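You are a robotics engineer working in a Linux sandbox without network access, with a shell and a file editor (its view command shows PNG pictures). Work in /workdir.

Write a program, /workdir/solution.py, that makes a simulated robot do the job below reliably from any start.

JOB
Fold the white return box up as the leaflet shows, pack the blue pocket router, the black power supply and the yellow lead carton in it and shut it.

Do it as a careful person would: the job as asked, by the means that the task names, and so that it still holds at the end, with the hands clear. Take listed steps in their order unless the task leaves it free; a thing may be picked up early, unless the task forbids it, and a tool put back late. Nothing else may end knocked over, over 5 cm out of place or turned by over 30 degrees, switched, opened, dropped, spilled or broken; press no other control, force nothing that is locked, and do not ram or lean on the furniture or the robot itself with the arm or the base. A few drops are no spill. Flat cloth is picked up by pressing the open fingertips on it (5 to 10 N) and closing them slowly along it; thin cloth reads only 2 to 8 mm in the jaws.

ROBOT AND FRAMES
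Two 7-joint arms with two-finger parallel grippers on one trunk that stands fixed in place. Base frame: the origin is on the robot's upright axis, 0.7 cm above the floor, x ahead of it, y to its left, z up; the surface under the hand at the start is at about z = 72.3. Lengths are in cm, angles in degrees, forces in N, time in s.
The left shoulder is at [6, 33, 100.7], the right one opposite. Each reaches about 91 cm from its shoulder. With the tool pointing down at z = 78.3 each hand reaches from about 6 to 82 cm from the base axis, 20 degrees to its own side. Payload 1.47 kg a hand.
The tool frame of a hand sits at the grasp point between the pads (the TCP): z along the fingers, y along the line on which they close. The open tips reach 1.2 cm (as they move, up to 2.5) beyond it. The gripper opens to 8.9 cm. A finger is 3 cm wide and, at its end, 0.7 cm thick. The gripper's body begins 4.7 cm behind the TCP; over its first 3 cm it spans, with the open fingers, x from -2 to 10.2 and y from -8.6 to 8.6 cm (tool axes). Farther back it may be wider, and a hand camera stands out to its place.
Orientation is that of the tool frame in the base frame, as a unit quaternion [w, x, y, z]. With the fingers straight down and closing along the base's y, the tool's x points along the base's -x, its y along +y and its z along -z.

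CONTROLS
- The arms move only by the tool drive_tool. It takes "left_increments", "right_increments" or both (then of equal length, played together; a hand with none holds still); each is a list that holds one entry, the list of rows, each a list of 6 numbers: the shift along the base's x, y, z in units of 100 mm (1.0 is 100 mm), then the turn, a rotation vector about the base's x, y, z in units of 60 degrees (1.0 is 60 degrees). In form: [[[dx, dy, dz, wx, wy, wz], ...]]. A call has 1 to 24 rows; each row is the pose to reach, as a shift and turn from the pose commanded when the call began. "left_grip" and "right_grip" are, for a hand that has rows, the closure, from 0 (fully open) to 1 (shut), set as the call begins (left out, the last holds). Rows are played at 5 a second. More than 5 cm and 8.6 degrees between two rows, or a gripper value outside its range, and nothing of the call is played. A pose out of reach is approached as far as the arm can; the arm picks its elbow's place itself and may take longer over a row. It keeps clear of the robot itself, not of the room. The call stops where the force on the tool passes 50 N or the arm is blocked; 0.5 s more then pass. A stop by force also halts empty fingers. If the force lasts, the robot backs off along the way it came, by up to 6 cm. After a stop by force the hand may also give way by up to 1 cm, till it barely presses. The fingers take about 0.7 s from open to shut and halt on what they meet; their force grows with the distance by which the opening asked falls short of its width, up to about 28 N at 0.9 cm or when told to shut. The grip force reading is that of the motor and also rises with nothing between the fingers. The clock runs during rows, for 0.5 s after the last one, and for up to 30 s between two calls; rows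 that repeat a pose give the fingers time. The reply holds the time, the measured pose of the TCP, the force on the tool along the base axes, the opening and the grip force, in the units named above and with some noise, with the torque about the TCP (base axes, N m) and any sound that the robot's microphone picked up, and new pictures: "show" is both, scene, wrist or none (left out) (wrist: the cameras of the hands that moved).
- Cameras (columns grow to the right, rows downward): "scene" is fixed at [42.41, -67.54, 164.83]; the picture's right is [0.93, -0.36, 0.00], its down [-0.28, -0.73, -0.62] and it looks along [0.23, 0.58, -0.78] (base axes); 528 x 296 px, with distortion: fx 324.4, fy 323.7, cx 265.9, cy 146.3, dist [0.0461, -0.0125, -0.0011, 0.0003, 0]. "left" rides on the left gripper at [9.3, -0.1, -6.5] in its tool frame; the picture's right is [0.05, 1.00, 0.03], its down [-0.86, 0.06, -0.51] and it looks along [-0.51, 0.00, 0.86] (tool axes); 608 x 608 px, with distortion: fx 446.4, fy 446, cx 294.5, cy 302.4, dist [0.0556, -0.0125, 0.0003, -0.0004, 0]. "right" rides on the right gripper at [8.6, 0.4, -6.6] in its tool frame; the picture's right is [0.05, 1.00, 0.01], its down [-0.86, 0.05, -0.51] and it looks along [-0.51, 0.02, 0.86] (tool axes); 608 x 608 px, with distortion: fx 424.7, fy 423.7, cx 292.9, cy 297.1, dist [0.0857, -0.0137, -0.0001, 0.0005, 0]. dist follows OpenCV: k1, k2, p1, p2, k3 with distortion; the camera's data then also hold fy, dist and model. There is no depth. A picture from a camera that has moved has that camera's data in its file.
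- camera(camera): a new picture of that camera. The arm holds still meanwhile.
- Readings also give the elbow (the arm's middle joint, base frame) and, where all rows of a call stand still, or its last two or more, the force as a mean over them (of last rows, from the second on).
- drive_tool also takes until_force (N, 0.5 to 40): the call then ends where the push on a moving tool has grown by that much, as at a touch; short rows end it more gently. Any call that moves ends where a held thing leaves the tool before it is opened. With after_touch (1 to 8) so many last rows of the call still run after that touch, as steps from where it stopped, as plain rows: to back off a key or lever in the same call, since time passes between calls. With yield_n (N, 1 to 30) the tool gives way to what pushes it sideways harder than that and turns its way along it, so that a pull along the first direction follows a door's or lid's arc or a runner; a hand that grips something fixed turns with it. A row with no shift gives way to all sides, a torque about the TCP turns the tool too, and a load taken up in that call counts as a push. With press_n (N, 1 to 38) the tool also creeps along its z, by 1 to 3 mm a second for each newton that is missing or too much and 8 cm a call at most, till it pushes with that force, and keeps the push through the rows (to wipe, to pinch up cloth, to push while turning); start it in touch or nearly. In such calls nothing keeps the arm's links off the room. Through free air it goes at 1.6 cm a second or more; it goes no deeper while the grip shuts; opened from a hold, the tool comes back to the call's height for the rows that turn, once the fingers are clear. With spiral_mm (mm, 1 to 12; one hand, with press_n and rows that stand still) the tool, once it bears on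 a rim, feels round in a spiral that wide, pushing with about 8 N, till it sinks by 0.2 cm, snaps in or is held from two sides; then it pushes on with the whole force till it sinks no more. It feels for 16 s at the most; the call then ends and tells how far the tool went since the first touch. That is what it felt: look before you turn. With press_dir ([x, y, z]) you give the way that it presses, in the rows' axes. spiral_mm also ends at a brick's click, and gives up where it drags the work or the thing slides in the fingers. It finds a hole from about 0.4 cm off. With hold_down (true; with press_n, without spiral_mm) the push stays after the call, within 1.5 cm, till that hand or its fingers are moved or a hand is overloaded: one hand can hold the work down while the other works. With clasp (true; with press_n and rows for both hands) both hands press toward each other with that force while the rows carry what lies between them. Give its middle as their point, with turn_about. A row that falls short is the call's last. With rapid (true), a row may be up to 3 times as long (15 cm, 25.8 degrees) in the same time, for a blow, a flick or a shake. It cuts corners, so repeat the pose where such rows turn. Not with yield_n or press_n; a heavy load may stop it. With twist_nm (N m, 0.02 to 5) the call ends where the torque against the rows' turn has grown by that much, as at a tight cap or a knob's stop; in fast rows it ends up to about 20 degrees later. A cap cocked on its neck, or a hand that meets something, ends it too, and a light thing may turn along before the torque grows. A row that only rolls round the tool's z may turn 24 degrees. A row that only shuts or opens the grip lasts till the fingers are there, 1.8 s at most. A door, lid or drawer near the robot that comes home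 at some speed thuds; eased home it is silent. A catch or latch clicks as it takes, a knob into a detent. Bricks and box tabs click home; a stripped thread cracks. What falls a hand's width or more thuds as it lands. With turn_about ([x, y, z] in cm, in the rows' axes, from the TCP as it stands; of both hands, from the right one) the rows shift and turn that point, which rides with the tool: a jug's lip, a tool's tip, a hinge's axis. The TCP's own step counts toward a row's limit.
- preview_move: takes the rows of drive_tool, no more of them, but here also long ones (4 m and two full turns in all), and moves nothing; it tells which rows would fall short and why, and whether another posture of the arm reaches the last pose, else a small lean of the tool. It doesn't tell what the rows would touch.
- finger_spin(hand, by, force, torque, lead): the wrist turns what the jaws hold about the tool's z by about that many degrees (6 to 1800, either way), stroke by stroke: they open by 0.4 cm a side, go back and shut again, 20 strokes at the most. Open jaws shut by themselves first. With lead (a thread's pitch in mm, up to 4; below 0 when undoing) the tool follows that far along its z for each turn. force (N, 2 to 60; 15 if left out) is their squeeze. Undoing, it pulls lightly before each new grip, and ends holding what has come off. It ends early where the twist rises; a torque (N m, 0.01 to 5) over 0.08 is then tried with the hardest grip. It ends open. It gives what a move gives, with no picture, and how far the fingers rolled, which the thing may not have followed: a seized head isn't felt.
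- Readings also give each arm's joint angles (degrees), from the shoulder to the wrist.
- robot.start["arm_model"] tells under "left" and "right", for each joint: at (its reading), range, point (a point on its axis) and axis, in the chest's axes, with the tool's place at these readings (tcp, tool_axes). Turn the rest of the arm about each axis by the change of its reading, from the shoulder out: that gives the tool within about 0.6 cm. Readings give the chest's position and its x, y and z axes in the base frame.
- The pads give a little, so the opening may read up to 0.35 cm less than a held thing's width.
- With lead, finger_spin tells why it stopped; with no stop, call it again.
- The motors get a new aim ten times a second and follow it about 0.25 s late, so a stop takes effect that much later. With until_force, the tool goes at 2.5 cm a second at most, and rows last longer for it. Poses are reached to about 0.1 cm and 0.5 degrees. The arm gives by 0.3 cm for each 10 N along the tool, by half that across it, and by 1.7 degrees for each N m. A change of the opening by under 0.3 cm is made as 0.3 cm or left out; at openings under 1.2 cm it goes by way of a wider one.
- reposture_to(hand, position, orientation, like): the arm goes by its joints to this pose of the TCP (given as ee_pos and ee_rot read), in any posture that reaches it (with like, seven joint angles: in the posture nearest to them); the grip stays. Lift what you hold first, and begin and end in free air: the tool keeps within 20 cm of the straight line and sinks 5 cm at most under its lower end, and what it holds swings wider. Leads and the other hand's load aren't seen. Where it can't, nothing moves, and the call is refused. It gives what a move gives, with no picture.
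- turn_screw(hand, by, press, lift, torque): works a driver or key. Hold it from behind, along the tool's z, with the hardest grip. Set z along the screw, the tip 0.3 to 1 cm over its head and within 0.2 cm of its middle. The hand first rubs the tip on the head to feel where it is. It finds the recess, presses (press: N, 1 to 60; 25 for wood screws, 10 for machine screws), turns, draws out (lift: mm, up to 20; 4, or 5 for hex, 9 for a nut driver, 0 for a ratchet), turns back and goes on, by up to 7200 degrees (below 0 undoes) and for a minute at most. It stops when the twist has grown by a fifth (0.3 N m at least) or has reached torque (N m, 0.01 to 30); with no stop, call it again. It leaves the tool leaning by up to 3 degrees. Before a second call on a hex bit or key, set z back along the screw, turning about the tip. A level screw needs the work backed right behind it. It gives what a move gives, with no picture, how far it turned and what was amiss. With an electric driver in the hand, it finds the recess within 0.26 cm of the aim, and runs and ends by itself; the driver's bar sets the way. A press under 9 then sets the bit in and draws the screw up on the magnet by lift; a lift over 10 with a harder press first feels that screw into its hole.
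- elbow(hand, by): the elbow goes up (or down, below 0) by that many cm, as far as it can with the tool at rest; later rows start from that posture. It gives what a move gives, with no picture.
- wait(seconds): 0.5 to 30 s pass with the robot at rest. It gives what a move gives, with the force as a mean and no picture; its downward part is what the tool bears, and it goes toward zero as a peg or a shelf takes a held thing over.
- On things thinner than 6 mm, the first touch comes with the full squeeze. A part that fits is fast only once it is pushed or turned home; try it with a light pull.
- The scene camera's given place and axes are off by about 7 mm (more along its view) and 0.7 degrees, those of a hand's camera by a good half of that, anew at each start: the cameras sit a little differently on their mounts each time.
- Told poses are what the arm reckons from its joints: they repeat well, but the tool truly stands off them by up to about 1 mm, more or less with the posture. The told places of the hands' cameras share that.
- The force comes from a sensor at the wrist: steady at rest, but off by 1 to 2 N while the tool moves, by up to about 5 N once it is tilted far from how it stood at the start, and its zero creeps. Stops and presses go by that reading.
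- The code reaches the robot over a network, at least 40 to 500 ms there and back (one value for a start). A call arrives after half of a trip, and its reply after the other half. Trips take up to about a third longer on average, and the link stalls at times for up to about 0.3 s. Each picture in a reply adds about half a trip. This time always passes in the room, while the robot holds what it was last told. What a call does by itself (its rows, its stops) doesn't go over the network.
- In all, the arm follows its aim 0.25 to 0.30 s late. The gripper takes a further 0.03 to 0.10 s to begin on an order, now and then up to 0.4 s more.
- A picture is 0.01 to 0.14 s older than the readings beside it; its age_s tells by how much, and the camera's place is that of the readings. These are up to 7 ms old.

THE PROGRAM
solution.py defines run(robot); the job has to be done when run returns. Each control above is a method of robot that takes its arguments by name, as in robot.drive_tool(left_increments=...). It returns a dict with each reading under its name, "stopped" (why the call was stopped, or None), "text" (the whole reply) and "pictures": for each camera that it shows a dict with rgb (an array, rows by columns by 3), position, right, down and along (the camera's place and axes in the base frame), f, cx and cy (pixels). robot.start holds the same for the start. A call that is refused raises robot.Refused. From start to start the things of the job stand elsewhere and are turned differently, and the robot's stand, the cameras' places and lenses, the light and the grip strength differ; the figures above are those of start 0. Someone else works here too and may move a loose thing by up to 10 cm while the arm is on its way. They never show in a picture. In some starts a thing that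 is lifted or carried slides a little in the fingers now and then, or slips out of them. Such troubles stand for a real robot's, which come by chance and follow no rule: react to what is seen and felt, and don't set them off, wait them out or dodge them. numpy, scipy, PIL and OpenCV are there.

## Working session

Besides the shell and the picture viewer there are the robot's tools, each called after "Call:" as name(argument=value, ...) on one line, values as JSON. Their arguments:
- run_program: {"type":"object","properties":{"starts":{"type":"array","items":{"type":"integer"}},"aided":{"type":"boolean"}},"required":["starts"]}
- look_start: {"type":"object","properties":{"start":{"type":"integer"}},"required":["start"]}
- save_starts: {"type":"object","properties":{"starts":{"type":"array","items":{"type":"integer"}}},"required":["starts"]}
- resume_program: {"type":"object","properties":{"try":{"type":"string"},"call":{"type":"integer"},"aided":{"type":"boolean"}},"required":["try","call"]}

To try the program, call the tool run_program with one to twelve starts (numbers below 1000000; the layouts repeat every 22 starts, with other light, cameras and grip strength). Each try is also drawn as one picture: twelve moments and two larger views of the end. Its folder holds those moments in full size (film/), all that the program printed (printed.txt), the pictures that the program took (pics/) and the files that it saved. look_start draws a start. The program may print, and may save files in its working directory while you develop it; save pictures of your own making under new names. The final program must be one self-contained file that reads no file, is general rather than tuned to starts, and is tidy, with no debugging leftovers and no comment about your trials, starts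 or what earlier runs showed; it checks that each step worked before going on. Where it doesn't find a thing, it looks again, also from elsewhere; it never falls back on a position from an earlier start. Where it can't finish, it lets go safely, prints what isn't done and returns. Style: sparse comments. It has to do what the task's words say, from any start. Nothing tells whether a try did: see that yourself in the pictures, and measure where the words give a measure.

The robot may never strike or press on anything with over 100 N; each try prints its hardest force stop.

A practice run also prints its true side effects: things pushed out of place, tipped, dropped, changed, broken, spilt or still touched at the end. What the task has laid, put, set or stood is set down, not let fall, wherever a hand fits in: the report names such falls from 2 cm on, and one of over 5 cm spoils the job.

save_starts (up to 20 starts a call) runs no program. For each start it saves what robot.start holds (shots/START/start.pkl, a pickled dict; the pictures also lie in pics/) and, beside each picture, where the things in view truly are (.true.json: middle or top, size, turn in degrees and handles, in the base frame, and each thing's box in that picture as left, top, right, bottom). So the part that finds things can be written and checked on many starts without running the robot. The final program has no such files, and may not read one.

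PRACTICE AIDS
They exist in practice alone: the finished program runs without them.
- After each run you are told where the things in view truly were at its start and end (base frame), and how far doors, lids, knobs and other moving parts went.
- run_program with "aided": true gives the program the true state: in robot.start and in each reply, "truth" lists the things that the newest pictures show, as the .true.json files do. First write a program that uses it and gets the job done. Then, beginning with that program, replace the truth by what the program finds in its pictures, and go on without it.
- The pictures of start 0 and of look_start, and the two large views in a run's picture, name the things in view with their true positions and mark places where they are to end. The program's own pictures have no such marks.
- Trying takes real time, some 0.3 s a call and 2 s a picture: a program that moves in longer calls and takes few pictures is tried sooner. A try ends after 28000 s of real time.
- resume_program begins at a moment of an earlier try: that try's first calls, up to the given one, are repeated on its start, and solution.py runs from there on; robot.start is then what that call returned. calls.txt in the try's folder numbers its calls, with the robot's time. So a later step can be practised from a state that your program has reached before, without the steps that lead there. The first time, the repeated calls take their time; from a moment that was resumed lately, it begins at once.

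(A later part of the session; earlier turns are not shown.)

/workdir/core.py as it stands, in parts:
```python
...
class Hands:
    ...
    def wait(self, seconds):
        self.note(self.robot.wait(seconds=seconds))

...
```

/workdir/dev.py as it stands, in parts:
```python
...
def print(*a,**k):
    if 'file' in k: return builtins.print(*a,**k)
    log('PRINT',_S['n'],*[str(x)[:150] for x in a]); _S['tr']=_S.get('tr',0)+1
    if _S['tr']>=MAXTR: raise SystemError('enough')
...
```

```bash
cd /workdir && tail -5 runs/073_start1002/calls.txt && tail -5 runs/073_start1000/calls.txt && cat probe.py && cat pack.py
```

```text
480 985.2 s drive_tool
481 985.3 s camera
482 985.4 s camera
483 987.3 s drive_tool
484 988.9 s drive_tool
491 1019.3 s drive_tool
492 1019.5 s camera
493 1019.8 s camera
494 1038.8 s drive_tool
495 1040.6 s drive_tool
def run(robot):
    s=robot.start
    T={}
    for c in ('left','right'):
        T.update({t['name'].replace('white return box ',''):t for t in robot.camera(camera=c)['truth']})
    print({k:t['now'] for k,t in T.items() if t.get('now')},T['front wall']['pivot'],[(s[h+'_ee_pos'],s[h+'_contact_force']) for h in ('left','right')])
OVERVIEWS = (20, 28), (12, 44), (26, 44), (24, 14), (4, 24)
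CLEAR = 20
OPEN = 8.9
TABLE_GRID = np.arange(15, 105.), np.arange(-70, 71.)


def closure(opening):
    return 1 - opening / OPEN


def tip_length(opening):
    return np.sqrt(5.5 ** 2 - (opening / 2 - .9) ** 2) - 3


class Packer(Folder):
    def __init__(self, robot):
        super().__init__(robot)
        self.things = things_to_pack()
        self.room, self.packed = None, []

    def notice(self, thing, views, around=None):
        found = [spot_thing(view, self.white[view.name], thing, self.edge, around) for view in views]
        best = max(filter(None, found), key=lambda match: match[0], default=None)
        if best:
            _, thing.at, thing.yaw, thing.size = best
        return bool(best)

    def overview(self, depth, y):
        """Both cameras look down from this far beyond the table's edge, leaning where the arms fall short."""
        for h in SIDE:
            self.rise(h, CLEAR)
        x = self.edge[0][0] + depth
        turn = down(0, 180, 28 + 1.3 * max(x - 60, 0))
        self.hands.move({h: [(vec(min(x, 60), s * y, self.box['z'] + 35), turn)] for h, s in SIDE.items()}, grip=1, rest=2)
        return [self.view(h) for h in SIDE]

    def search(self, thing):
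        if not any(self.notice(thing, self.overview(*place)) for place in OVERVIEWS):
            raise Failed(f'the {thing.name} was not found')

    def find_things(self):
        """Finds the three things, and maps how far each place on the table is from anything else that stands there."""
        views = self.survey()[2:] + self.overview(*OVERVIEWS[0]) + self.overview(*OVERVIEWS[1])
        points = grid(*TABLE_GRID, self.box['z'])
        free = np.any([wood_seen(view, self.white[view.name], points, self.edge) for view in views], 0) | (self.depth(points) < 2)
        free |= on_blank(self.box, points, 2)
        for thing in self.things:
            if not self.notice(thing, views):
                self.search(thing)
            free |= np.linalg.norm(points - thing.at, axis=-1) < 8
        free = cv2.morphologyEx(np.uint8(free), cv2.MORPH_CLOSE, np.ones((3, 3)))
        self.room = cv2.distanceTransform(free, cv2.DIST_L2, 5)

    def room_at(self, point):
        return self.room[tuple(int(np.clip(round(p - axis[0]), 0, len(axis) - 1)) for p, axis in zip(point, TABLE_GRID))]

    def hand_for(self, point):
        return max(SIDE, key=lambda h: self.spare(h, point))

    def over_lid(self, points, margin):
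        u, v, _ = self.box.from_base(points).T
        return self.box['back'] > 10 and np.any((abs(u) < 10 + margin) & (v > 15 - margin) & (v < 28 + margin))

    def camera_for(self, h, point, yaw):
        """The better of the two ways to turn the hand, for the wrist's range and for the camera's room."""
        bearing = heading(point - self.hands.arm[h].shoulder)

        def cost(azimuth):
            camera, roll = point + 10 * rot(Z, azimuth) @ X, abs(wrap(azimuth - bearing))
            return 100 * (roll > 160) + 30 * self.over_lid(camera, 4) - 3 * min(self.room_at(camera), 6) + roll / 60

        return min((yaw, yaw + 180), key=cost)

    def travel(self, h, pose, grip):
        """Takes an empty hand over the box to a pose, with the other hand out of its way."""
        other = 'left' if h == 'right' else 'right'
        height = max(self.box.height() + 4, 9)
        for hand in SIDE:
            self.rise(hand, height)
        aside = vec(46, 34 * SIDE[other], self.box['z'] + 28), down(50 * SIDE[other])
        if norm(self.hands.aim[other][0] - aside[0]) > 1:
            self.hands.move({other: [aside]})
        above = np.maximum(pose[0], (-np.inf, -np.inf, self.box['z'] + height + TIP))
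        self.hands.move({h: [self.hands.arm[h].within_reach((above, pose[1])), pose]}, grip=grip, rest=2)

    def seen_in_place(self, h, thing):
        """Looks at a thing from where the hand is, else from two other sides, else all over the table."""
        at, yaw, home = thing.at, thing.yaw, self.hands.aim[h]
        bearing = heading(at - self.hands.arm[h].shoulder)
        seen = self.notice(thing, [self.view(h)], at)
        for camera, lean in ((0, 22), (70 * SIDE[h], 12)):
            if not seen:
                turn = down(bearing + camera, bearing + 180, lean)
                self.rise(h, CLEAR)
                above = self.hands.aim[h]
                self.hands.move({h: [self.hands.arm[h].within_reach((at - 24 * turn[:, 2], turn))]}, rest=2)
                seen = self.notice(thing, [self.view(h)], at)
                self.hands.move({h: [above, home]})
        if not seen:
            self.search(thing)
        return seen and norm(thing.at - at) < 2.5 and abs(wrap(thing.yaw - yaw, 180)) < 15

    def pull_closer(self, h, thing):
        """Draws a thing that is too far off for an upright grip nearer, under the leaning fingertips."""
        arm = self.hands.arm[h]
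        bearing = heading(thing.at - arm.shoulder)
        away = rot(Z, bearing) @ X
        for lean in range(16, 56, 2):
            turn = down(bearing, bearing + 180, lean)
            if arm.spare_reach((thing.at + 6 * Z - turn @ BACK_EDGE, turn)) > 3:
                break
        self.travel(h, arm.within_reach((thing.at - 22 * turn[:, 2], turn)), 1)
        if not self.seen_in_place(h, thing):
            return
        position = thing.at - turn @ BACK_EDGE - .8 * away
        self.hands.move({h: [(position + 4.2 * Z, turn)]}, rest=1)
        if self.hands.move({h: [(position + 1.3 * Z, turn)]}, step=.2, until_force=2):
            position, pull = self.hands.pose(h)[0], (3.5 - 1.15 * self.spare(h, thing.at)) * away
            self.hands.move({h: [self.hands.pressing(h, (position - share * pull, turn), -6 * Z - drag * away)
                                 for share, drag in ((0, 0), (.1, 2), (1, 2))]}, step=.4, rest=1)
            thing.at = thing.at - pull
        self.rise(h, 7)

    def set_jaws(self, h, opening):
        # The call can stop as if a thing had left the jaws while they only brush it.
        with suppress(Failed):
            self.hands.move({h: [self.hands.aim[h]]}, grip=closure(opening), rest=2)

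    def squeeze(self, h, width):
        """Shuts the jaws step by step until something halts them."""
        for opening in np.arange(width + .5, width - 1.5, -.35):
            self.set_jaws(h, opening)
            if self.hands.opening(h) > opening + .15 and self.hands.last[h + '_gripper_force'] > 12:
                return self.hands.opening(h) < width + 1
        return False

    def pick(self, h, thing):
        camera, width = split_turn(self.hands.aim[h][1])[0], thing.size[1]
        turn = down(camera + wrap(thing.yaw - camera, 180))
        grasp = thing.at + (.6 + CARD * self.in_box(thing.at) + tip_length(width)) * Z
        self.hands.move({h: [(grasp + 6 * Z, turn)]}, grip=closure(width + 2.2 - self.in_box(thing.at)), step=3, rest=1)
        if not self.hands.move({h: [(grasp, turn)]}, step=.4, until_force=4) and self.squeeze(h, width):
            return True
        self.set_jaws(h, self.hands.opening(h) + 1)
        return False

    def half_open(self, h):
        return 1.5 < self.hands.opening(h) < 7

    def gripping(self, h):
        """A stop leaves the jaws slack, so slack jaws are first shut a little."""
        if self.half_open(h) and self.hands.last[h + '_gripper_force'] <= 5:
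            self.set_jaws(h, self.hands.opening(h) - .35)
        return self.half_open(h) and self.hands.last[h + '_gripper_force'] > 5

    def set_down(self, h, height):
        """Lowers a gripped thing until it touches, at about this height of the hand, and lets go of it."""
        position, turn = self.hands.aim[h]
        for z, step, force in ((height + .8, .5, 3), (height - .5, .12, 2)):
            if not self.gripping(h) or z < position[2] and self.hands.move({h: [(vec(*position[:2], z), turn)]}, step=step, until_force=force):
                break
        self.set_jaws(h, self.hands.opening(h) + 1)
        self.rise(h, 11, 1.5)

    def carry(self, h, thing, a, b):
        """Takes a gripped thing from over one place to over another, as low as the box allows."""
        path = [a] + self.hands.between(h, a, b, self.hands.rows_needed(h, a, b, 2.5))
        path = [(position + self.box.passing_height(position) * Z, turn) for position, turn in path]
        try:
            self.hands.move({h: [self.hands.arm[h].within_reach(pose) for pose in path]}, step=2.5, rest=1)
        finally:
            position, turn = self.hands.pose(h)
            thing.at, thing.yaw = vec(*position[:2], self.box['z']), split_turn(turn)[0]
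        if not self.gripping(h):
            raise Failed(f'the {thing.name} slipped out')

    def put(self, h, thing, place, camera):
        """Sets a gripped thing down at a place. Where there is no room for it, it goes back."""
        start = self.hands.aim[h]
        end = place + (start[0][2] - self.box['z'] - CARD * self.in_box(start[0])) * Z, down(camera)
        self.carry(h, thing, start, end)
        if self.hands.move({h: [(end[0] + 1.3 * Z, end[1])]}, step=.5, until_force=3) and self.gripping(h):
            self.carry(h, thing, end, start)
            end = start
        self.set_down(h, end[0][2])
        self.set_jaws(h, OPEN)

    def bring(self, thing, lies_well, destination):
        """Moves a thing until it is seen to lie well."""
        for _ in range(12):
            h = self.hand_for(thing.at)
            if self.spare(h, thing.at) < .8:
                self.pull_closer(h, thing)
                continue
            self.travel(h, self.hands.arm[h].within_reach((thing.at + 13 * Z, down(self.camera_for(h, thing.at, thing.yaw)))), 0)
            seen = self.seen_in_place(h, thing)
            if seen and not lies_well(thing) and self.pick(h, thing):
                self.put(h, thing, *destination(h, thing))
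                seen = self.seen_in_place(h, thing)
            if seen and lies_well(thing):
                return
        raise Failed(f'the {thing.name} could not be brought to its place')

    def in_the_way(self, points, goal, margin=0):
        def covers(box, v, half):
            return np.any(np.all(abs(box.from_base(points)[:, :2] - (0, v)) - margin < half, 1))

        return (covers(goal, 7.7, (21, 27.7)) or covers(goal, 7, (6, 32))
                or any(covers(box, 7, (16, 26.5)) for box in self.drag_path(goal)[1:]))

    def parking_place(self, h, thing, goal):
        shape = thing.outline() - thing.at
        places = grid(np.arange(28, 76., 1.5), SIDE[h] * np.arange(10, 53., 1.5), self.box['z']).reshape(-1, 3)
        for place in sorted(places, key=lambda p: norm(p - thing.at)):
            if (self.depth(place) > 7 and self.room_at(place) > 9 and 4 < self.spare(h, place) < 42
                    and all(norm(place - other.at) > 11 for other in self.things if other is not thing)
                    and not self.in_the_way(place + shape, goal, 2.5)):
                return place, self.camera_for(h, place, thing.yaw)
        raise Failed(f'there is no room to put the {thing.name} aside')

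    def clear_table(self, goal, far_ones=False):
        def lies_well(thing):
            return not self.in_the_way(thing.outline(), goal) and not (far_ones and self.spare(self.hand_for(thing.at), thing.at) < 1.5)

        for thing in sorted(self.things, key=lambda thing: -abs(thing.at[1])):
            if not lies_well(thing):
                self.bring(thing, lies_well, lambda h, thing: self.parking_place(h, thing, goal))

    def lay_out(self):
        goal = self.working_place()
        self.clear_table(goal)
        self.look()
        for _ in tries(6, lambda: self.box.apart(goal) < .9, 'the flat box does not slide into reach'):
            self.drag(goal)
            self.look()
        self.clear_table(self.box, True)
        self.look()

    def in_box(self, point):
        return bool(self.locked) and within(PANELS['base'][3], self.box.from_base(point))

    def lies_inside(self, thing):
        """Whether it is clear of the wings, the flap and the places of the things that are still to come."""
        u, v, _ = points = self.box.from_base(thing.outline()).T
        for other in self.things:
            half = other.size[::1 if other.across else -1] / 2 - .3
            if other is not thing and other.name not in self.packed and np.all(abs(points[:2].T - other.slot) < half, 1).any():
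                return False
        return np.all(abs(u) < 9.1) and np.all(abs(v - .6) < 7.4)

    def slot(self, h, thing):
        return self.box.to_base((*thing.slot, CARD)), heading(self.box.frame()[1] @ (X if thing.across else -Y))

    def pack(self):
        for thing in self.things:
            for _ in tries(3, lambda: thing.name in self.packed, f'the {thing.name} does not lie in the box'):
                self.bring(thing, self.lies_inside, self.slot)
                for h in SIDE:
                    self.rise(h, CLEAR)
                self.look()
                if self.lies_inside(thing):
                    self.packed.append(thing.name)

    def let_go(self):
        """Sets down what is gripped and draws both hands back, the one that holds the box last."""
        order, self.held = sorted(SIDE, key=lambda h: bool(self.held) and self.held[0] == h), None
        for h in order:
            if self.half_open(h):
                self.set_down(h, self.box['z'] + 2.8)
            position, turn = self.hands.aim[h]
            if position[2] < self.box['z'] + 26:
                self.hands.move({h: [self.hands.arm[h].within_reach((position - 7 * turn[:, 2], turn))]}, step=1.5)
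            self.rise(h, CLEAR)

    def carry_out(self, step):
        """Tries a step a few times, letting go and looking again after each mishap."""
        for attempt in range(5):
            try:
                if attempt:
                    self.let_go()
                    if attempt == 4:
                        break
                    if self.room is not None:
                        self.look()
                step()
                return True
            except (Failed, self.hands.robot.Refused) as trouble:
                print('Trouble:', trouble)
        return False


def run(robot):
    job = Packer(robot)
    steps = [('find the box and the three things', job.find_things), ('lay the box out', job.lay_out),
             ('fold the sides', job.fold_sides), ('fold the ears', job.fold_ears), ('fold the front wall', job.fold_front),
             ('raise the back wall', job.raise_back), ('fold the wings', job.fold_wings), ('fold the flap', job.fold_flap),
             ('stand the box on its bottom', job.rock_forward), ('pack the things', job.pack), ('shut the lid', job.shut_lid),
             ('leave the box wholly on the table', job.slide_onto_table), ('draw the hands back', job.let_go)]
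    while steps and job.carry_out(steps[0][1]):
        del steps[0]
    if steps:
        print('Not done:', ', '.join(what for what, _ in steps))
```

```bash
cd /workdir && cat job.py
```

```text
Way = namedtuple('Way', 'point turn contact force', defaults=(END, None))
CAMERA_EDGE, BACK_EDGE = END + 1.5 * X, END - 1.5 * X
CARD = .3
TABLE_HEIGHT = 73
PLACE = {'x': 2, 'y': 2, 'yaw': 5}
TRAY = dict.fromkeys(['front', 'top', 'inner', ('side', 1), ('side', -1), ('front ear', 1), ('front ear', -1)], 90)
PRISED = [{'top': a, 'inner': share * a} for a in np.arange(.5, 24, 1.5) for share in (.1, .6)]
SPRUNG_BACK = [{'front': a, 'top': b, 'inner': c} for a in range(0, 73, 8)
               for b, c in ((8, 4), (20, 8), (34, 10), (45, 15), (50, 26), (50, 42), (45, 63))]
ROCKED_OR_NOT = [{'base': a * rocked, 'back': a * (1 - rocked), 'lid': 2 - 2 * rocked} for rocked in (0, 1) for a in range(14, 50, 2)]


def tries(most, done, complaint):
    """Counts attempts until something is done."""
    attempt = 0
    while not done():
        if attempt == most:
            raise Failed(complaint)
        yield attempt
        attempt += 1


def arc(hinge, out, angle, radius, turn, contact, inward=0, onward=0):
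    """A finger on the underside of a panel that stands at this angle, pushing toward its hinge and round it."""
    c, s = cs(angle)
    along, normal = c * out + s * Z, c * Z - s * out
    return Way(hinge + radius * along - CARD / 2 * normal, turn, contact, onward * normal - inward * along)


def on_inner_wall(front, angle, radius, turn, contact, inward=0, onward=0):
    (c, s), (c2, s2) = cs(front), cs(front + min(90, .75 * angle))
    hinge = PANELS['front'][1] + 4.7 * vec(0, -c, s) + .7 * vec(0, -c2, s2)
    return arc(hinge, -Y, front + angle, radius, turn, contact, inward, onward)


def corner_angle(a, b, opposite):
    return np.degrees(np.arccos((a * a + b * b - opposite * opposite) / (2 * a * b)))


def angles(name, low, high, step=5):
    return [{name: angle} for angle in range(low, high + 1, step)]


def on_lid(back, angle, radius, turn, onward=0):
    (c, s), (c2, s2) = cs(back), cs(back + angle)
    normal = vec(0, -s2, c2)
    hinge = PANELS['back'][1] + 4.7 * vec(0, c, s) - (abs(normal @ turn) @ (1.5, .47, 0)) * normal
    return arc(hinge, Y, back + angle, radius, turn, END, 0, onward)


class Bench:
    """Looks and moves in the box's frame. The fore hand works at the front wall, the rear hand at the lid."""

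    def __init__(self, robot):
        self.hands = Hands(robot)
        self.mounts = {h: np.zeros(6) for h in SIDE}
        self.box = Box(z=TABLE_HEIGHT)
        self.edge = self.fore = self.rear = self.held = None
        self.white, self.locked, self.guesses = {}, {}, []

    def view(self, h, picture=None):
        return View(h, picture or self.hands.picture(h), self.mounts[h], self.hands.pose(h), self.hands.opening(h))

    def pose(self, h, way):
        axes = self.box.frame()[1]
        flip = np.diag([1, SIDE[self.rear], 1])
        turn = axes @ way.turn @ flip
        pose = self.box.to_base(way.point) - turn @ flip @ way.contact, turn
        if way.force is not None:
            return self.hands.pressing(h, pose, axes @ way.force)
        return self.hands.arm[h].within_reach(pose) if way.point[2] > 6.5 else pose

    def at(self, h, contact=END):
        position, turn = self.hands.pose(h)
        return self.box.from_base(position + turn @ (contact * (1, SIDE[self.rear], 1)))

    def felt(self, h):
        return self.hands.force(h) @ self.box.frame()[1]

    def go(self, h, *ways, **options):
        """Moves one hand; the other, if it holds the box, braces against the push."""
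        goals = {h: [self.pose(h, way) for way in ways]}
        if self.held and self.held[0] != h:
            other, hold = self.held
            pushes = [0 if way.force is None else np.clip(.6 * way.force, -8.5, 8.5) * (1, 1, 0) for way in ways]
            goals[other] = [self.pose(other, hold._replace(force=hold.force - push)) for push in pushes]
        return self.hands.move(goals, **options)

    def go_both(self, fore, rear, **options):
        return self.hands.move({h: [self.pose(h, way) for way in ways] for h, ways in ((self.fore, fore), (self.rear, rear))},
                               **options)

    def rise(self, h, height, step=2.5):
        position, turn = self.hands.aim[h]
        short = self.box['z'] + height - (position + turn @ END)[2]
        if short > 0:
            self.hands.move({h: [self.hands.arm[h].within_reach((position + share * short * Z, turn)) for share in (.5, 1)]}, step=step)

    def outward(self, h, lean=0):
        azimuth = 90 if h == self.rear else -90
        return down(azimuth, azimuth, lean)

    def hold(self, h, u, v, force=32, lean=25, start=9):
        """Pins the box to the table with a fingertip, and sees that it still lies where it did."""
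        way = Way(vec(u, v, CARD), self.outward(h, lean), CAMERA_EDGE)
        self.go(h, way._replace(point=(u, v, start)), step=3, rest=1)
        if start > 2 and self.go(h, way._replace(point=(u, v, 1.2)), step=.5, until_force=5):
            raise Failed('the holding hand met something on its way down')
        self.go(h, way._replace(point=(u, v, 1.2)), rest=1)
        self.hands.tare(h)
        self.held = h, way._replace(force=-force * Z)
        self.go(h, way, self.held[1], step=.4, rest=2)
        self.look()
        if self.felt(h)[2] < force / 3 or norm(self.held[1].point - way.point) > 1.5:
            raise Failed('the holding hand missed the box')

    def release(self, height=9):
        if self.held:
            (h, way), self.held = self.held, None
            self.go(h, way._replace(force=None), step=.5)
            self.rise(h, height, 1.5)

    def measure(self, box, views):
        guesses = self.guesses or [{}]
        starts = [box] + [likeliest(box, views, guesses)] * bool(self.guesses)
        box = likeliest(box, views, [likeliest(fit_box(start, views, PLACE, (2., 1.2, .6))[0], views, guesses) for start in starts])
        creases = {name: 12 for name in PANELS if box[name] and name not in self.locked}
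        return fit_box(box, views, {**PLACE, **creases}, (.8, .5, .35, .25))

    def look(self):
        """Measures the box anew, starting from the likeliest of the guesses at its crease angles."""
        over_ears = self.box['side', -1] > 45 and not self.locked
        spots = {self.fore: (0, -12, 17 + self.box['base'] / 5),
                 self.rear: (0, 13 if over_ears else 27, 17 if self.box['back'] + self.box['base'] < 10 else 22)}
        free = [h for h in SIDE if not (self.held and self.held[0] == h)]
        for h in free:
            self.rise(h, spots[h][2] - 6)
        self.hands.move({h: [self.pose(h, Way(spots[h], self.outward(h)))] for h in free}, grip=1, rest=2)
        for h in free:
            self.hands.settle(h)
        views = [self.view(h) for h in SIDE]
        old = self.box
        box, share = self.measure(old, views)
        if share < .6:
            moved, its_share = self.measure(search_near(old, [view for view in views if view.name in free]), views)
            if its_share > share + .15:
                box, share = moved, its_share
        if share < .35:
            raise Failed('the box does not look as it should')
        self.box, self.guesses = box, []
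        if self.held:
            h, way = self.held
            self.held = h, way._replace(point=box.from_base(old.to_base(way.point)), turn=box.frame()[1].T @ old.frame()[1] @ way.turn)
        return views


class Folder(Bench):
    def survey(self):
        """Finds the blank and the table's edge, and trues the cameras up on the blank."""
        hands = self.hands
        views = [self.view(h, hands.last.get('pictures', {}).get(h)) for h in SIDE]
        for h, s in SIDE.items():
            hands.elbow_up(h, (vec(55, 38 * s, 113), down(90 * s, -90 * s, 12)))
        hands.move({h: [hands.aim[h]] for h in SIDE}, grip=1, rest=3)
        views += [self.view(h) for h in SIDE]
        loose = {'x': 3, 'y': 3, 'z': 1, 'yaw': 5}
        box = fit_box(search_blank(views, TABLE_HEIGHT), views, loose, calibrate=True)[0]
        middle = np.minimum(box.to_base(8 * Y), (56, 99, 99))
        for ahead, aside, height, camera in ((0, 18, 20, 90), (6, 14, 22, 10)):
            hands.move({h: [(middle + vec(ahead, aside * s, height), down(camera * s))] for h, s in SIDE.items()}, rest=2)
            views += [self.view(h) for h in SIDE]
        self.box, share = fit_box(box, views, loose, calibrate=True)
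        if share < .5:
            raise Failed('the flat box was not found')
        self.rear, self.fore = ('left', 'right') if cs(self.box['yaw'])[1] > 0 else ('right', 'left')
        self.edge = find_table_edge(views, self.box)
        hands.move({h: [(middle + vec(0, 20 * s, 20), down(90 * s))] for h, s in SIDE.items()})
        self.feel_height()
        self.box = fit_box(self.box, views, PLACE, (.6, .4, .25), calibrate=True)[0]
        self.edge = find_table_edge(views, self.box)
        self.white = {h: np.median(np.concatenate([card_colour(view, self.box) for view in views if view.name == h]), 0)
                      for h in SIDE}
        box = self.box
        self.look()
        if self.box.apart(box) > 1:
            raise Failed('the box was moved while it was measured')
        return views

    def depth(self, point):
        return (point - self.edge[0]) @ self.edge[1]

    def spare(self, h, point):
        return self.hands.arm[h].spare_reach((point + END, down(0)))

    def feel_height(self):
        h = self.fore
        point = max((self.box.to_base((u, v, CARD)) for u in (-6, 0) for v in (-6, 0, 6)),
                    key=lambda p: min(self.spare(h, p), self.depth(p)))
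        turn = down(90 * SIDE[h])
        self.hands.move({h: [(point + END + z * Z, turn) for z in (8, 1.8)]}, rest=2)
        if not self.hands.move({h: [(point + END - 1.8 * Z, turn)]}, step=.15, until_force=3):
            raise Failed('the flat box was not felt')
        touch = self.hands.pose(h)[0]
        self.hands.move({h: [(touch + .6 * Z, turn)]}, rest=2)
        self.hands.tare(h)
        self.hands.move({h: [(touch, turn), self.hands.pressing(h, (touch, turn), -7 * Z)]}, step=.3, rest=2)
        self.box['z'] = self.hands.pose(h)[0][2] - TIP - CARD + .02
        self.rise(h, 8)

    def working_place(self):
        """Square to the table's edge and within reach, the near flaps either over the edge or well clear of it."""
        def placed(depth, aside):
            x, y, z = corner + depth * inward + (-aside * side - depth * inward[1]) * np.cross(Z, inward)
            return Box(x=x, y=y, z=z, yaw=heading(inward) + 90 * side)

        def spare(box):
            return min(1.2, self.spare(self.fore, box.to_base((16, 0, 0))), self.spare(self.rear, box.to_base((14.5, 12, 0))))

        (corner, inward), side = self.edge, SIDE[self.rear]
        now = self.depth(self.box.to_base(0 * Z))
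        depths = [min(now + .5, 20)] if now > 16 and corner[0] < 33 else np.arange(11, 4.9, -.5)
        return max((placed(depth, aside) for depth in depths for aside in range(9, 3, -1)), key=spare)

    def drag_path(self, goal, steps=8):
        middle, end = self.box.to_base(7 * Y), goal.to_base(7 * Y)
        path = []
        for t in np.linspace(0, 1, steps + 1):
            yaw = self.box['yaw'] + t * wrap(goal['yaw'] - self.box['yaw'])
            x, y, _ = middle + t * (end - middle) - 7 * rot(Z, yaw) @ X
            path.append(self.box.changed({'x': x, 'y': y, 'yaw': yaw}))
        return path

    def drag(self, goal):
        """Slides the flat blank under two fingertips."""
        path = self.drag_path(goal)
        tracks = {}
        for h, vs in ((self.fore, range(-15, 1, 3)), (self.rear, range(29, 16, -3))):
            def merit(spot):
                points = [box.to_base(spot) for box in path]
                return min(4, *[min(self.spare(h, p), self.depth(p) - 1) for p in points]) + .03 * abs(spot[1] - 7) - .01 * abs(spot[0])
            spot = max(((u, v, CARD) for u in (-6, -3, 0, 3, 6) for v in vs), key=merit)
            turn = down(90 * SIDE[h], 90 * SIDE[h], 5)
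            tracks[h] = [(box.to_base(spot) - turn @ CAMERA_EDGE, turn) for box in path]
        self.hands.move({h: [(track[0][0] + z * Z, track[0][1]) for z in (8, 1)] for h, track in tracks.items()})
        self.hands.move({h: [self.hands.pressing(h, track[0], -8 * Z)] for h, track in tracks.items()}, step=.4, rest=1)
        self.hands.move({h: [self.hands.pressing(h, b, 2.8 * (b[0] - a[0]) / (norm(b[0] - a[0]) + .01) - 8 * Z)
                             for a, b in zip(track, track[1:])] for h, track in tracks.items()}, step=.8, rest=2)
        self.hands.move({h: [(self.hands.pose(h)[0] + 2 * Z, track[-1][1])] for h, track in tracks.items()}, step=1)
        self.box = goal

    def catch_edge(self, h, edge, out, turn, contact):
        """Sets a fingertip on the table beside a cut edge and slides it against that edge. Tells where it is."""
        def way(point, force=None):
            return Way(point, turn, contact, force)

        self.go(h, way(edge + .8 * out + 8 * Z), way(edge + .8 * out + Z), rest=2)
        self.hands.tare(h)
        for z in (-.2, -.4, -.6):
            self.go(h, way(edge + .8 * out + z * Z), step=.4, rest=2)
            if self.felt(h)[2] > 3 or self.at(h, contact)[2] < -.25:
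                break
        on_table = self.felt(h)[2] > 3
        edge = edge + .1 * out + self.at(h, contact)[2] * Z
        for _ in range(4):
            glide, push = self.pose(h, way(edge, (-2 * Z - out) * on_table)), self.pose(h, way(edge, -2 * Z * on_table - 6 * out))
            push[0][2] = min(glide[0][2], push[0][2])
            self.hands.move({h: [glide, push]}, step=.3, rest=2)
            edge = edge + out * ((self.at(h, contact) - edge) @ out)
            if self.felt(h) @ out > .55 * self.felt(h)[2] + 2:
                break
        self.go(h, way(edge, -6 * out - 7 * Z * on_table), step=.3, rest=2)
        return edge + out * ((self.at(h, contact) - edge) @ out)

    def prise(self, h, hinge, out, length, turn, contact, top=45, inward=19, onward=6):
        """Lifts a flat panel by friction on its cut edge, until it stays a little off the table."""
        edge = hinge * (1, 1, 0) + length * out
        hinge = hinge + self.catch_edge(h, edge, out, turn, contact) - edge
        self.go(h, *[arc(hinge, out, a, length, turn, contact, min(inward, 9 + .7 * a), onward * min(1, a / 17))
                     for a in (0, 2, 4, 6, 9, 12, 15, *range(20, top + 1, 5))], rest=2)
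        self.go(h, arc(hinge, out, top - 15, length, turn, contact, 8), arc(hinge + 1.5 * out, out, top - 18, length, turn, contact), step=.5)

    def fold(self, h, name, hinge, length, turn, contact, top, push, dwell):
        """Folds a side, wing or flap far enough over for it to spring back to where it belongs."""
        out, flat = PANELS[name][2], self.box[name] < 15
        if flat and self.depth(self.box.to_base(hinge + length * out)) < -1.2:
            start, ramp, height, shoulder = -2, 22, .5, 0
        else:
            start, ramp, height, shoulder = np.clip(self.box[name] - 2, 85 / length, 80), 0, 1.3, .5 * bool(contact[1])
< truncated lines 289-346 >
...r s in (1, -1):
                    self.fold_ear(end, s)
                self.release()
                self.look()

    def square_sides(self):
        """Folding the ears leaves the sides leaning out, which lifts the ears into the way of the inner wall."""
        for s in (1, -1):
            square = arc(PANELS['side', s][1] - 2 * Y, s * X, 91, 4.15, down(-90), END + .47 * s * Y, 0, 3)
            beside, above = (square._replace(point=square.point + (1.8 * s, 0, z), force=None) for z in (0, 4))
            self.go(self.fore, above, beside, step=2)
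            self.go(self.fore, square, step=.3, rest=5)
            self.go(self.fore, beside, above, step=.6)

    def raise_rolled_front(self):
        h, leaning, contact = self.fore, down(-90, -90, 30), BACK_EDGE - Z
        ways = [arc(PANELS['front'][1], -Y, a, 4.85, leaning, contact, 0, 2) for a in range(42, 91, 6)]
        self.go(h, *[Way(ways[0].point + (0, -1.5, z), leaning, contact) for z in (7, 0)], step=2)
        self.go(h, *ways, Way((0, -8.3, 4.9), leaning, BACK_EDGE, 2 * Y), Way((0, -7.8, 5.7), leaning, BACK_EDGE, 2 * Y),
                Way((0, -7.9, 5.55), leaning, END, vec(0, 3, -5)), Way((0, -7.8, 5.3), down(-90, -90, 10), END, vec(0, 2, -14)), step=.5)

    def raise_front(self):
        """Pushes on the inner wall close to its crease, so that the wall's top folds before the inner wall does."""
        h, turn = self.fore, down(-90)
        front, bend = self.box['front'], self.box['top'] + self.box['inner']
        if bend > 78:
            return self.raise_rolled_front()
        gap = min(on_inner_wall(front, bend, 4.55, turn, END).point[2] - .05, 1)
        lift = [on_inner_wall(front + a, bend + b, 4.55, down(-90, -90, lean), BACK_EDGE - max(gap, height) * Z, inward, min(2, a / 4))
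                for a, b, lean, height, inward in ((0, 0, 0, 0, 5), (1, 2, 4, 0, 5), (3, 4, 12, 0, 4), (7, 9, 26, .5, 3), (14, 15, 33, .9, 2),
                                                   (22, 15, 33, 1.6, 1), (30, 14, 33, 2.4, 1), (40, 12, 33, 3.2, 1)) if front + a < 45]
        swing = [on_inner_wall(a, bend + 6, 1.15, down(-90, -90, .8 * (86 - a)), BACK_EDGE, 0, 2) for a in range(50, 87, 6)]
        first = (lift + swing)[0]
        self.go(h, *[Way(first.point + (0, -1, z), first.turn, first.contact) for z in (7, 1, 0)], step=2, rest=2)
        if lift:
            self.go(h, *lift, step=.4, rest=2)
        self.go(h, *swing, step=.6, rest=2)
        self.go(h, *[on_inner_wall(np.interp(a, (50, 90), (89, 84)), a, 1.15, turn, BACK_EDGE, 0, min(11, .35 * (a - bend)))
                     for a in np.linspace(bend + 10, 90, 18)], step=.3, rest=2)

    def press_top(self):
        """A wall that leans in wedges between the sides and keeps the ears up, so the finger draws it back as it presses."""
        h, turn = self.fore, down(-90)
        for _ in tries(4, lambda: self.at(h)[2] < 5.15 and self.felt(h)[2] > 18, 'the top of the front wall does not go down'):
            _, v, z = self.at(h)
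            self.go(h, Way((0, v, z), turn, END, vec(0, -5, -12)), Way((0, v, 5), turn, END, vec(0, -3, -24)), step=.3, rest=3)

    def roll_inner_wall(self):
        h, turn = self.fore, down(-90, 90, 1)
        bend = 85 + .85 * self.box['inner']
        self.go(h, on_inner_wall(90, bend, 0, turn, CAMERA_EDGE),
                *[on_inner_wall(90, max(a, bend), radius, turn, CAMERA_EDGE, 0, 4) for a, radius in
                  ((0, 2), (105, 2.6), (120, 3.4), (135, 3.6), (145, 3.8), (153, 4.2))], step=.5)

    def tuck_inner_wall(self):
        """Its tabs scrape over the floor of the box, so the finger lifts as it pushes, until it gets no farther."""
        h, turn = self.fore, down(-90, 90, 1)
        for push in (18, 20, 22):
            self.go(h, Way((0, -5.4, .9), turn, CAMERA_EDGE), Way((0, -5.4, .36), turn, CAMERA_EDGE, -4 * Y), step=.2, rest=2)
            for z in (.36, .42, .5, .58, .66, .75, .85, .95, 1.05, 1.15):
                v = self.at(h, CAMERA_EDGE)[1]
                way = Way((0, v - .1, z), turn, CAMERA_EDGE)
                self.go(h, way._replace(force=push * vec(0, -1, .35) if v > -6.9 else -17 * Y), step=.2, rest=2)
                if v < -7.15 or -6.9 > self.at(h, CAMERA_EDGE)[1] > v - .06:
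                    self.go(h, way._replace(force=vec(0, -14, -6)), way, step=.15)
                    return

    def press_wall(self, u=0):
        """Presses the front wall's tabs down. Tells whether the wall stood firm."""
        h, turn = self.fore, down(-90)
        self.go(h, Way((u, -7.8, 8), turn), Way((u, -7.8, 5.8), turn), step=2, rest=1)
        self.hands.tare(h)
        self.go(h, Way((u, -7.8, 5.05), turn, END, vec(0, 6 * bool(self.held), -26)), step=.3, rest=3)
        firm = self.felt(h)[2] > 14
        self.go(h, Way((u, -7.8, 6), turn), step=.6)
        return firm

    def click_tabs(self):
        for u in (0, 5.6, -5.6):
            if self.locked or not self.press_wall(u):
                return
            self.box, self.guesses = self.box.changed(TRAY), []
            if self.hands.heard.count('click') > 1:
                self.locked = TRAY

    def fold_front(self):
        """Raises the front wall, rolls its top and inner wall over the ears and clicks the tabs home."""
        h, turn = self.fore, down(-90)
        for attempt in tries(7, lambda: self.locked, 'the front wall does not click home'):
            self.hold(self.rear, 0, 6.5, 29, 25)
            if 2 * self.box['front'] + self.box['top'] + self.box['inner'] < 5.5:
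                self.guesses, self.hands.heard = PRISED, ''
                self.prise(h, PANELS['top'][1], -Y, 5.22, turn, BACK_EDGE, min(40 + 5 * attempt, 55), 13, 4)
            else:
                self.guesses = [TRAY] + SPRUNG_BACK
                if self.box['front'] < 80:
                    self.square_sides()
                    self.raise_front()
                    self.press_top()
                    self.roll_inner_wall()
                else:
                    self.go(h, Way((0, -3.5, 9), turn), Way((0, -3.5, 1.2), turn), step=2)
                self.tuck_inner_wall()
                self.go(h, *[Way(p, turn) for p in ((0, -3, 2), (0, -1, 6), (0, -1, 9))], step=1.5)
                self.click_tabs()
            self.release()
            self.look()

    def lid_slope(self):
        return self.box['back'] + .76 * self.box['lid']

    def loosen_back(self, top):
        """Tips the tray up while the back wall is pinned, so that this crease gives before the lid's does."""
        def way(a, gap=0, push=0):
            return arc(PANELS['back'][1], -Y, a + 8, 16.6 + gap, down(-90, -90, 20), BACK_EDGE, push)

        self.hold(self.rear, 0, 10.8, 30, 28)
        self.guesses = angles('back', 0, 30, 2)
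        self.go(self.fore, way(20, 4), way(0, 1), step=2)
        self.go(self.fore, way(0, 0, 9), step=.4, rest=1)
        self.go(self.fore, *[way(a, 0, 9) for a in range(4, top + 1, 4)], rest=4)
        self.go(self.fore, *[way(a, 0, 7) for a in range(top, 19, -4)], way(20, .5), way(20, 3))
        self.release()
        self.look()

    def lift_lid(self, radius):
        """Gets the rear hand under the sloping lid's far edge and pushes it upright."""
        h, hinge, start = self.rear, PANELS['back'][1], self.lid_slope()
        turn, contact = down(90, 90, 33), BACK_EDGE - np.interp(start, (7, 12), (1, 2)) * Z
        self.go(h, Way((0, 36, 24), turn))
        if start < 55:
            self.go(h, *[arc(hinge, Y, start, radius + gap, turn, contact) for gap in (6, 2)])
            self.go(h, arc(hinge, Y, start, radius + .1, turn, contact, 2), step=.5)
            self.go(h, *[arc(hinge, Y, a, radius, turn, BACK_EDGE - min(a / 6, 2) * Z, 2, 1) for a in np.arange(start, 58, 5)], rest=2)
        else:
            self.go(h, on_lid(40, 8, 15, turn))
        self.go(h, *[on_lid(a, 8, 13, turn, 1) for a in range(54, 91, 6)], rest=2)

    def raise_back(self):
        for attempt in tries(3, lambda: self.lid_slope() > 7, 'the lid does not come off the table'):
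            self.loosen_back(56 + 4 * attempt)
        for attempt in range(3):
            self.hold(self.fore, 0, -3, 15, 15)
            self.guesses = [{'back': a, 'lid': b} for b, step in ((-.5, 1), (10, 3), (20, 3), (30, 3)) for a in range(6, 50, step)]
            self.lift_lid(20 + 3.8 * cs(self.box['flap'])[0])
            self.hands.wait(1 + 9 * attempt)
            self.go(self.rear, *[on_lid(a, 0, radius, down(90, 90, 33)) for a, radius in
                                 ((95, 14), (87, 14), (79, 14), (71, 14), (65, 22), (50, 23), (35, 24), (30, 27))])
            self.release()
            self.box.update({'back': 33, 'lid': 4})
            self.look()
            if self.lid_slope() > 18:
                return
        raise Failed('the back wall does not stay up')

    @contextmanager
    def lid_pinned(self, u, v):
        """Rocks the box back onto its lid, so that the wings and the flap can be folded on the table."""
        turn = self.outward(self.fore, 20)
        self.go_both([Way((u, 8, 17), turn, CAMERA_EDGE), Way((u, v, 14), turn, CAMERA_EDGE)], [Way((0, 34, 22), down(90))] * 2)
        self.go(self.fore, Way((u, v, 1.2), turn, CAMERA_EDGE), step=1)
        self.box.update({'base': self.box['base'] + self.box['back'] - 2, 'back': 0, 'lid': 0})
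        try:
            self.hold(self.fore, u, v, lean=20, start=1.2)
            yield
            self.go(self.rear, Way((0, 35, 24), down(90)))
            self.release(2)
            self.go(self.fore, Way((u, v - 1, 8), turn, CAMERA_EDGE), Way((u, 12, 18), turn, CAMERA_EDGE), step=1.5)
        finally:
            self.guesses = ROCKED_OR_NOT
        self.look()

    def rock_forward(self):
        h, turn = self.fore, down(-90)
        for _ in tries(3, lambda: self.box['base'] < 5, 'the box does not stand on its bottom'):
            self.guesses = ROCKED_OR_NOT
            self.go(h, *[arc(PANELS['back'][1], -Y, a + 17.5, 16.7, turn, END) for a in np.linspace(self.box['base'] + 10, 1.5, 20)], rest=4)
            self.box.update({'base': 0, 'back': self.box['base'] + 2})
            self.look()
        if not self.press_wall():
            raise Failed('the front wall is not firm')
        self.look()

    def fold_wings(self):
        for s in (1, -1):
            name = 'wing', s
            if self.box[name] > 88:
                continue
            with self.lid_pinned(-3 * s, 18):
                for attempt in tries(5, lambda: self.box[name] > 88, 'a wing does not stay up'):
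                    self.guesses = angles(name, 0, 120)
                    self.fold(self.rear, name, PANELS[name][1] + 22 * Y, 3.9, down(90), END - .47 * s * Y, 171, 4, .5 + 5 * attempt)
                    self.box[name] = 92
                    self.look()

    def fold_flap(self):
        """The flap is folded less than square: its spring against the front wall keeps the lid shut."""
        top = 122
        with self.lid_pinned(0, 17):
            for _ in tries(5, lambda: self.box['flap'] > 57, 'the flap does not stay up'):
                top += 1.3 * (66 - self.box['flap']) * (self.box['flap'] > 35)
                self.guesses = angles('flap', 0, 100)
                self.fold(self.rear, 'flap', PANELS['flap'][1], 3.8, down(90, 90, 1), BACK_EDGE, min(top, 170), 4, .5)
                self.look()

    def lead_flap_in(self):
        """The fore hand holds the front wall down and rocks upright on it, which bends the flap in behind the wall."""
        def guard(lean):
            c, s = cs(.35 * lean)
            return Way(vec(0, -8.3, 5), down(-90, -90, lean), END - .2 * X, 20 * vec(0, s, -c))

        def resting_on_guard(lean, height):
            """The lid's and the flap's angle when the flap's edge lies this high on the guarding finger."""
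            way = guard(lean)
            _, v, z = way.point + way.turn @ (BACK_EDGE - height * Z - way.contact) - (0, 8.05, 4.95)
            span = np.hypot(v, z)
            return heading((z, -v)) - corner_angle(15.3, span, 3.8), 180 - corner_angle(15.3, 3.8, span)

        h, turn = self.rear, down(90, 90, 33)
        loose = guard(40)._replace(force=None)
        self.go(self.fore, loose._replace(point=(0, -9, 10)), loose._replace(point=(0, -8.4, 5.6)), step=2, rest=2)
        self.hands.tare(self.fore)
        self.go(self.fore, loose, guard(40), step=.4, rest=2)
        if self.felt(self.fore)[2] < 7:
            raise Failed('the holding hand missed the front wall')
        self.lift_lid(20.05)
        self.go(h, *[on_lid(90, a, 13 - .04 * a, turn, 1) for a in range(16, 53, 6)], rest=2)
        self.hands.tare(h)
        height = min(np.arange(1.5, 3.3, .1), key=lambda z: abs(resting_on_guard(40, z)[1] - self.box['flap']))
        steps = [(resting_on_guard(lean, height)[0], lean) for lean in (40, 32, 24, 15, 6)]
        for a, lean in ((60, 40), *steps, (72, 6), (77, 6), (81, 6)):
            self.go_both([guard(lean)], [on_lid(90, a, 10.5, turn, 2)], step=1, rest=2)
            if norm(self.felt(h)) > 18:
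                self.go(h, *[on_lid(90, a, 10.5, turn) for a in (60, 45, 30, 15)], Way((0, 24, 22), turn))
                raise Failed('the lid jams')
        self.go(self.fore, *[Way(p, guard(6).turn) for p in ((0, -8.5, 5.4), (0, -11, 5.6), (0, -17, 10))], step=1)

    def shut_lid(self):
        h, turn = self.rear, down(90, 90, 33)
        for _ in tries(3, lambda: self.box['back'] + self.box['lid'] > 177, 'the lid does not stay shut'):
            self.guesses = ([{'back': a, 'lid': b} for a in range(25, 90, 5) for b in range(0, a, 5)]
                            + [{'back': 89, 'lid': b} for b in range(70, 97, 2)])
            if self.box['back'] + self.box['lid'] < 167:
                self.lead_flap_in()
            else:
                self.go_both([Way((0, -20, 17), down(-90))] * 2, [Way((0, 0, 16), turn), on_lid(90, 75, 10.5, turn)])
            for a, push in ((86, 2), (90, 3), (92, 6)):
                self.go(h, on_lid(90, a, 10.5, turn, push), step=.4, rest=2)
            self.hands.wait(20)
            self.go(h, Way((0, -2, 10), turn), Way((0, 6, 16), turn), step=1)
            self.hands.wait(5)
            self.box.update({'back': 88, 'lid': 94, ('back ear', 1): 90, ('back ear', -1): 90})
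            self.look()

    def overhang(self):
        return -self.depth(self.box.to_base(PANELS['base'][3])).min()

    def slide_onto_table(self):
        for _ in tries(3, lambda: self.overhang() < 0, "the box hangs over the table's edge"):
            shift = self.overhang() + 2
            self.go(self.fore, Way((-13.5, 0, 9), down(-90)))
            self.go(self.fore, *[Way((u, 0, z), down(-90)) for u, z in ((-13.5, 2), (shift - 11.65, 2), (shift - 13.5, 2))], step=.5)
            self.box['x'], self.box['y'], _ = self.box.to_base(shift * X)
            self.look()
        self.shut_lid()
```

```bash
cd /workdir && cp solution.py solution_080.py && cat > solution.py <<'EOF'
def state(robot):
    T={}
    for c in ('left','right'):
        T.update({t['name'].replace('white return box ',''):t for t in robot.camera(camera=c)['truth']})
    print({k:t['now'] for k,t in T.items() if t.get('now') and ('lid' in k or 'back wall' in k or 'flap' in k)})
def run(robot):
    state(robot)
    for i in range(6):
        robot.wait(seconds=30)
    state(robot)
EOF
```

```text
(no output)
```

Call:
resume_program(try="073_start1002", call=484, aided=true)

```text
start 1002: the program ran to its end; ended at 1173 s after 10 calls; force stops 0; side effects: none; picture: runs/080_start1002/film.png
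truly, at the start (base frame, cm): white return box middle [60.4, -5.1, 73.9], turned -8.0 degrees; blue pocket router middle [51.3, -39.8, 74.8], turned 160.0 degrees; white return box inside top [60.4, -4.9, 74.0], turned -8.0 degrees; black power supply middle [70.8, -46.0, 74.9], turned 177.0 degrees; yellow lead carton middle [81.6, 25.4, 74.9], turned 20.0 degrees; white return box left front ear middle [46.5, -14.0, 73.9], turned to -0.0 degrees (shut 90.0, open 0.0); white return box inner wall middle [58.2, -20.8, 73.9], turned to 0.0 degrees (shut 90.0, open 0.0); white return box wall top middle [58.6, -18.2, 73.9], turned to -0.0 degrees (shut 90.0, open 0.0); white return box left back ear middle [49.5, 7.0, 73.9], turned to 0.0 degrees (shut 90.0, open 0.0); white return box left lid wing middle [51.9, 17.2, 73.9], turned to 0.0 degrees (shut 90.0, open 0.0); white return box front wall middle [59.0, -15.5, 73.9], turned to -0.0 degrees (shut 90.0, open 0.0); white return box left side middle [48.0, -3.3, 73.9], turned to 0.0 degrees (shut 90.0, open 0.0); white return box back wall middle [61.8, 5.4, 73.9], turned to -0.0 degrees (shut 90.0, open 0.0); white return box lid middle [63.2, 15.3, 73.9], turned to 0.0 degrees (shut 90.0, open 0.0); white return box lid flap middle [64.5, 24.7, 73.9], turned to 0.0 degrees (shut 90.0, open 0.0); white return box right front ear middle [71.3, -17.4, 73.9], turned to -0.0 degrees (shut 90.0, open 0.0)
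truly, at the end (base frame, cm): white return box wall top middle [57.1, -15.2, 78.6], turned to 88.7 degrees (shut 90.0, open 0.0); white return box lid flap middle [57.2, -14.4, 76.5], turned to 86.4 degrees (shut 90.0, open 0.0); white return box front wall middle [57.1, -15.5, 76.3], turned to 89.4 degrees (shut 90.0, open 0.0); white return box inner wall middle [57.2, -14.8, 76.3], turned to 90.4 degrees (shut 90.0, open 0.0); white return box lid middle [57.9, -6.7, 78.5], turned to 93.3 degrees (shut 90.0, open 0.0); white return box right lid wing middle [67.5, -7.8, 76.7], turned to 93.3 degrees (shut 90.0, open 0.0); white return box left lid wing middle [48.3, -6.1, 76.7], turned to 91.2 degrees (shut 90.0, open 0.0); white return box right side middle [68.0, -8.3, 76.3], turned to 89.5 degrees (shut 90.0, open 0.0); white return box left side middle [47.7, -6.4, 76.3], turned to 89.7 degrees (shut 90.0, open 0.0); white return box back wall middle [58.6, 0.9, 76.3], turned to 87.4 degrees (shut 90.0, open 0.0)
truly, parts that move: white return box left front ear turns from 90 (shut) to 0 (open) degrees: -0 at the start, -34.4 to 157.6 on the way, 89.6 at the end; white return box inner wall turns from 90 (shut) to 0 (open) degrees: 0 at the start, 0 to 108.7 on the way, 90.4 at the end; white return box wall top turns from 90 (shut) to 0 (open) degrees: -0 at the start, -0.1 to 98.1 on the way, 88.7 at the end; white return box left back ear turns from 90 (shut) to 0 (open) degrees: 0 at the start, -34.4 to 155.8 on the way, 89.4 at the end; white return box left lid wing turns from 90 (shut) to 0 (open) degrees: 0 at the start, 0 to 166.9 on the way, 91.2 at the end; white return box front wall turns from 90 (shut) to 0 (open) degrees: -0 at the start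, -0 to 94.3 on the way, 89.4 at the end; white return box left side turns from 90 (shut) to 0 (open) degrees: 0 at the start, 0 to 148 on the way, 89.7 at the end; white return box back wall turns from 90 (shut) to 0 (open) degrees: -0 at the start, -0 to 90.5 on the way, 87.4 at the end
{'lid flap': 86.4, 'lid': 93.3, 'right lid wing': 93.3, 'left lid wing': 91.2}
{'lid flap': 86.4, 'lid': 93.3, 'right lid wing': 93.3, 'left lid wing': 91.2}
```

```bash
cd /workdir && ./B && cmp solution.py solution_080.py && echo same
```

```text
same
```

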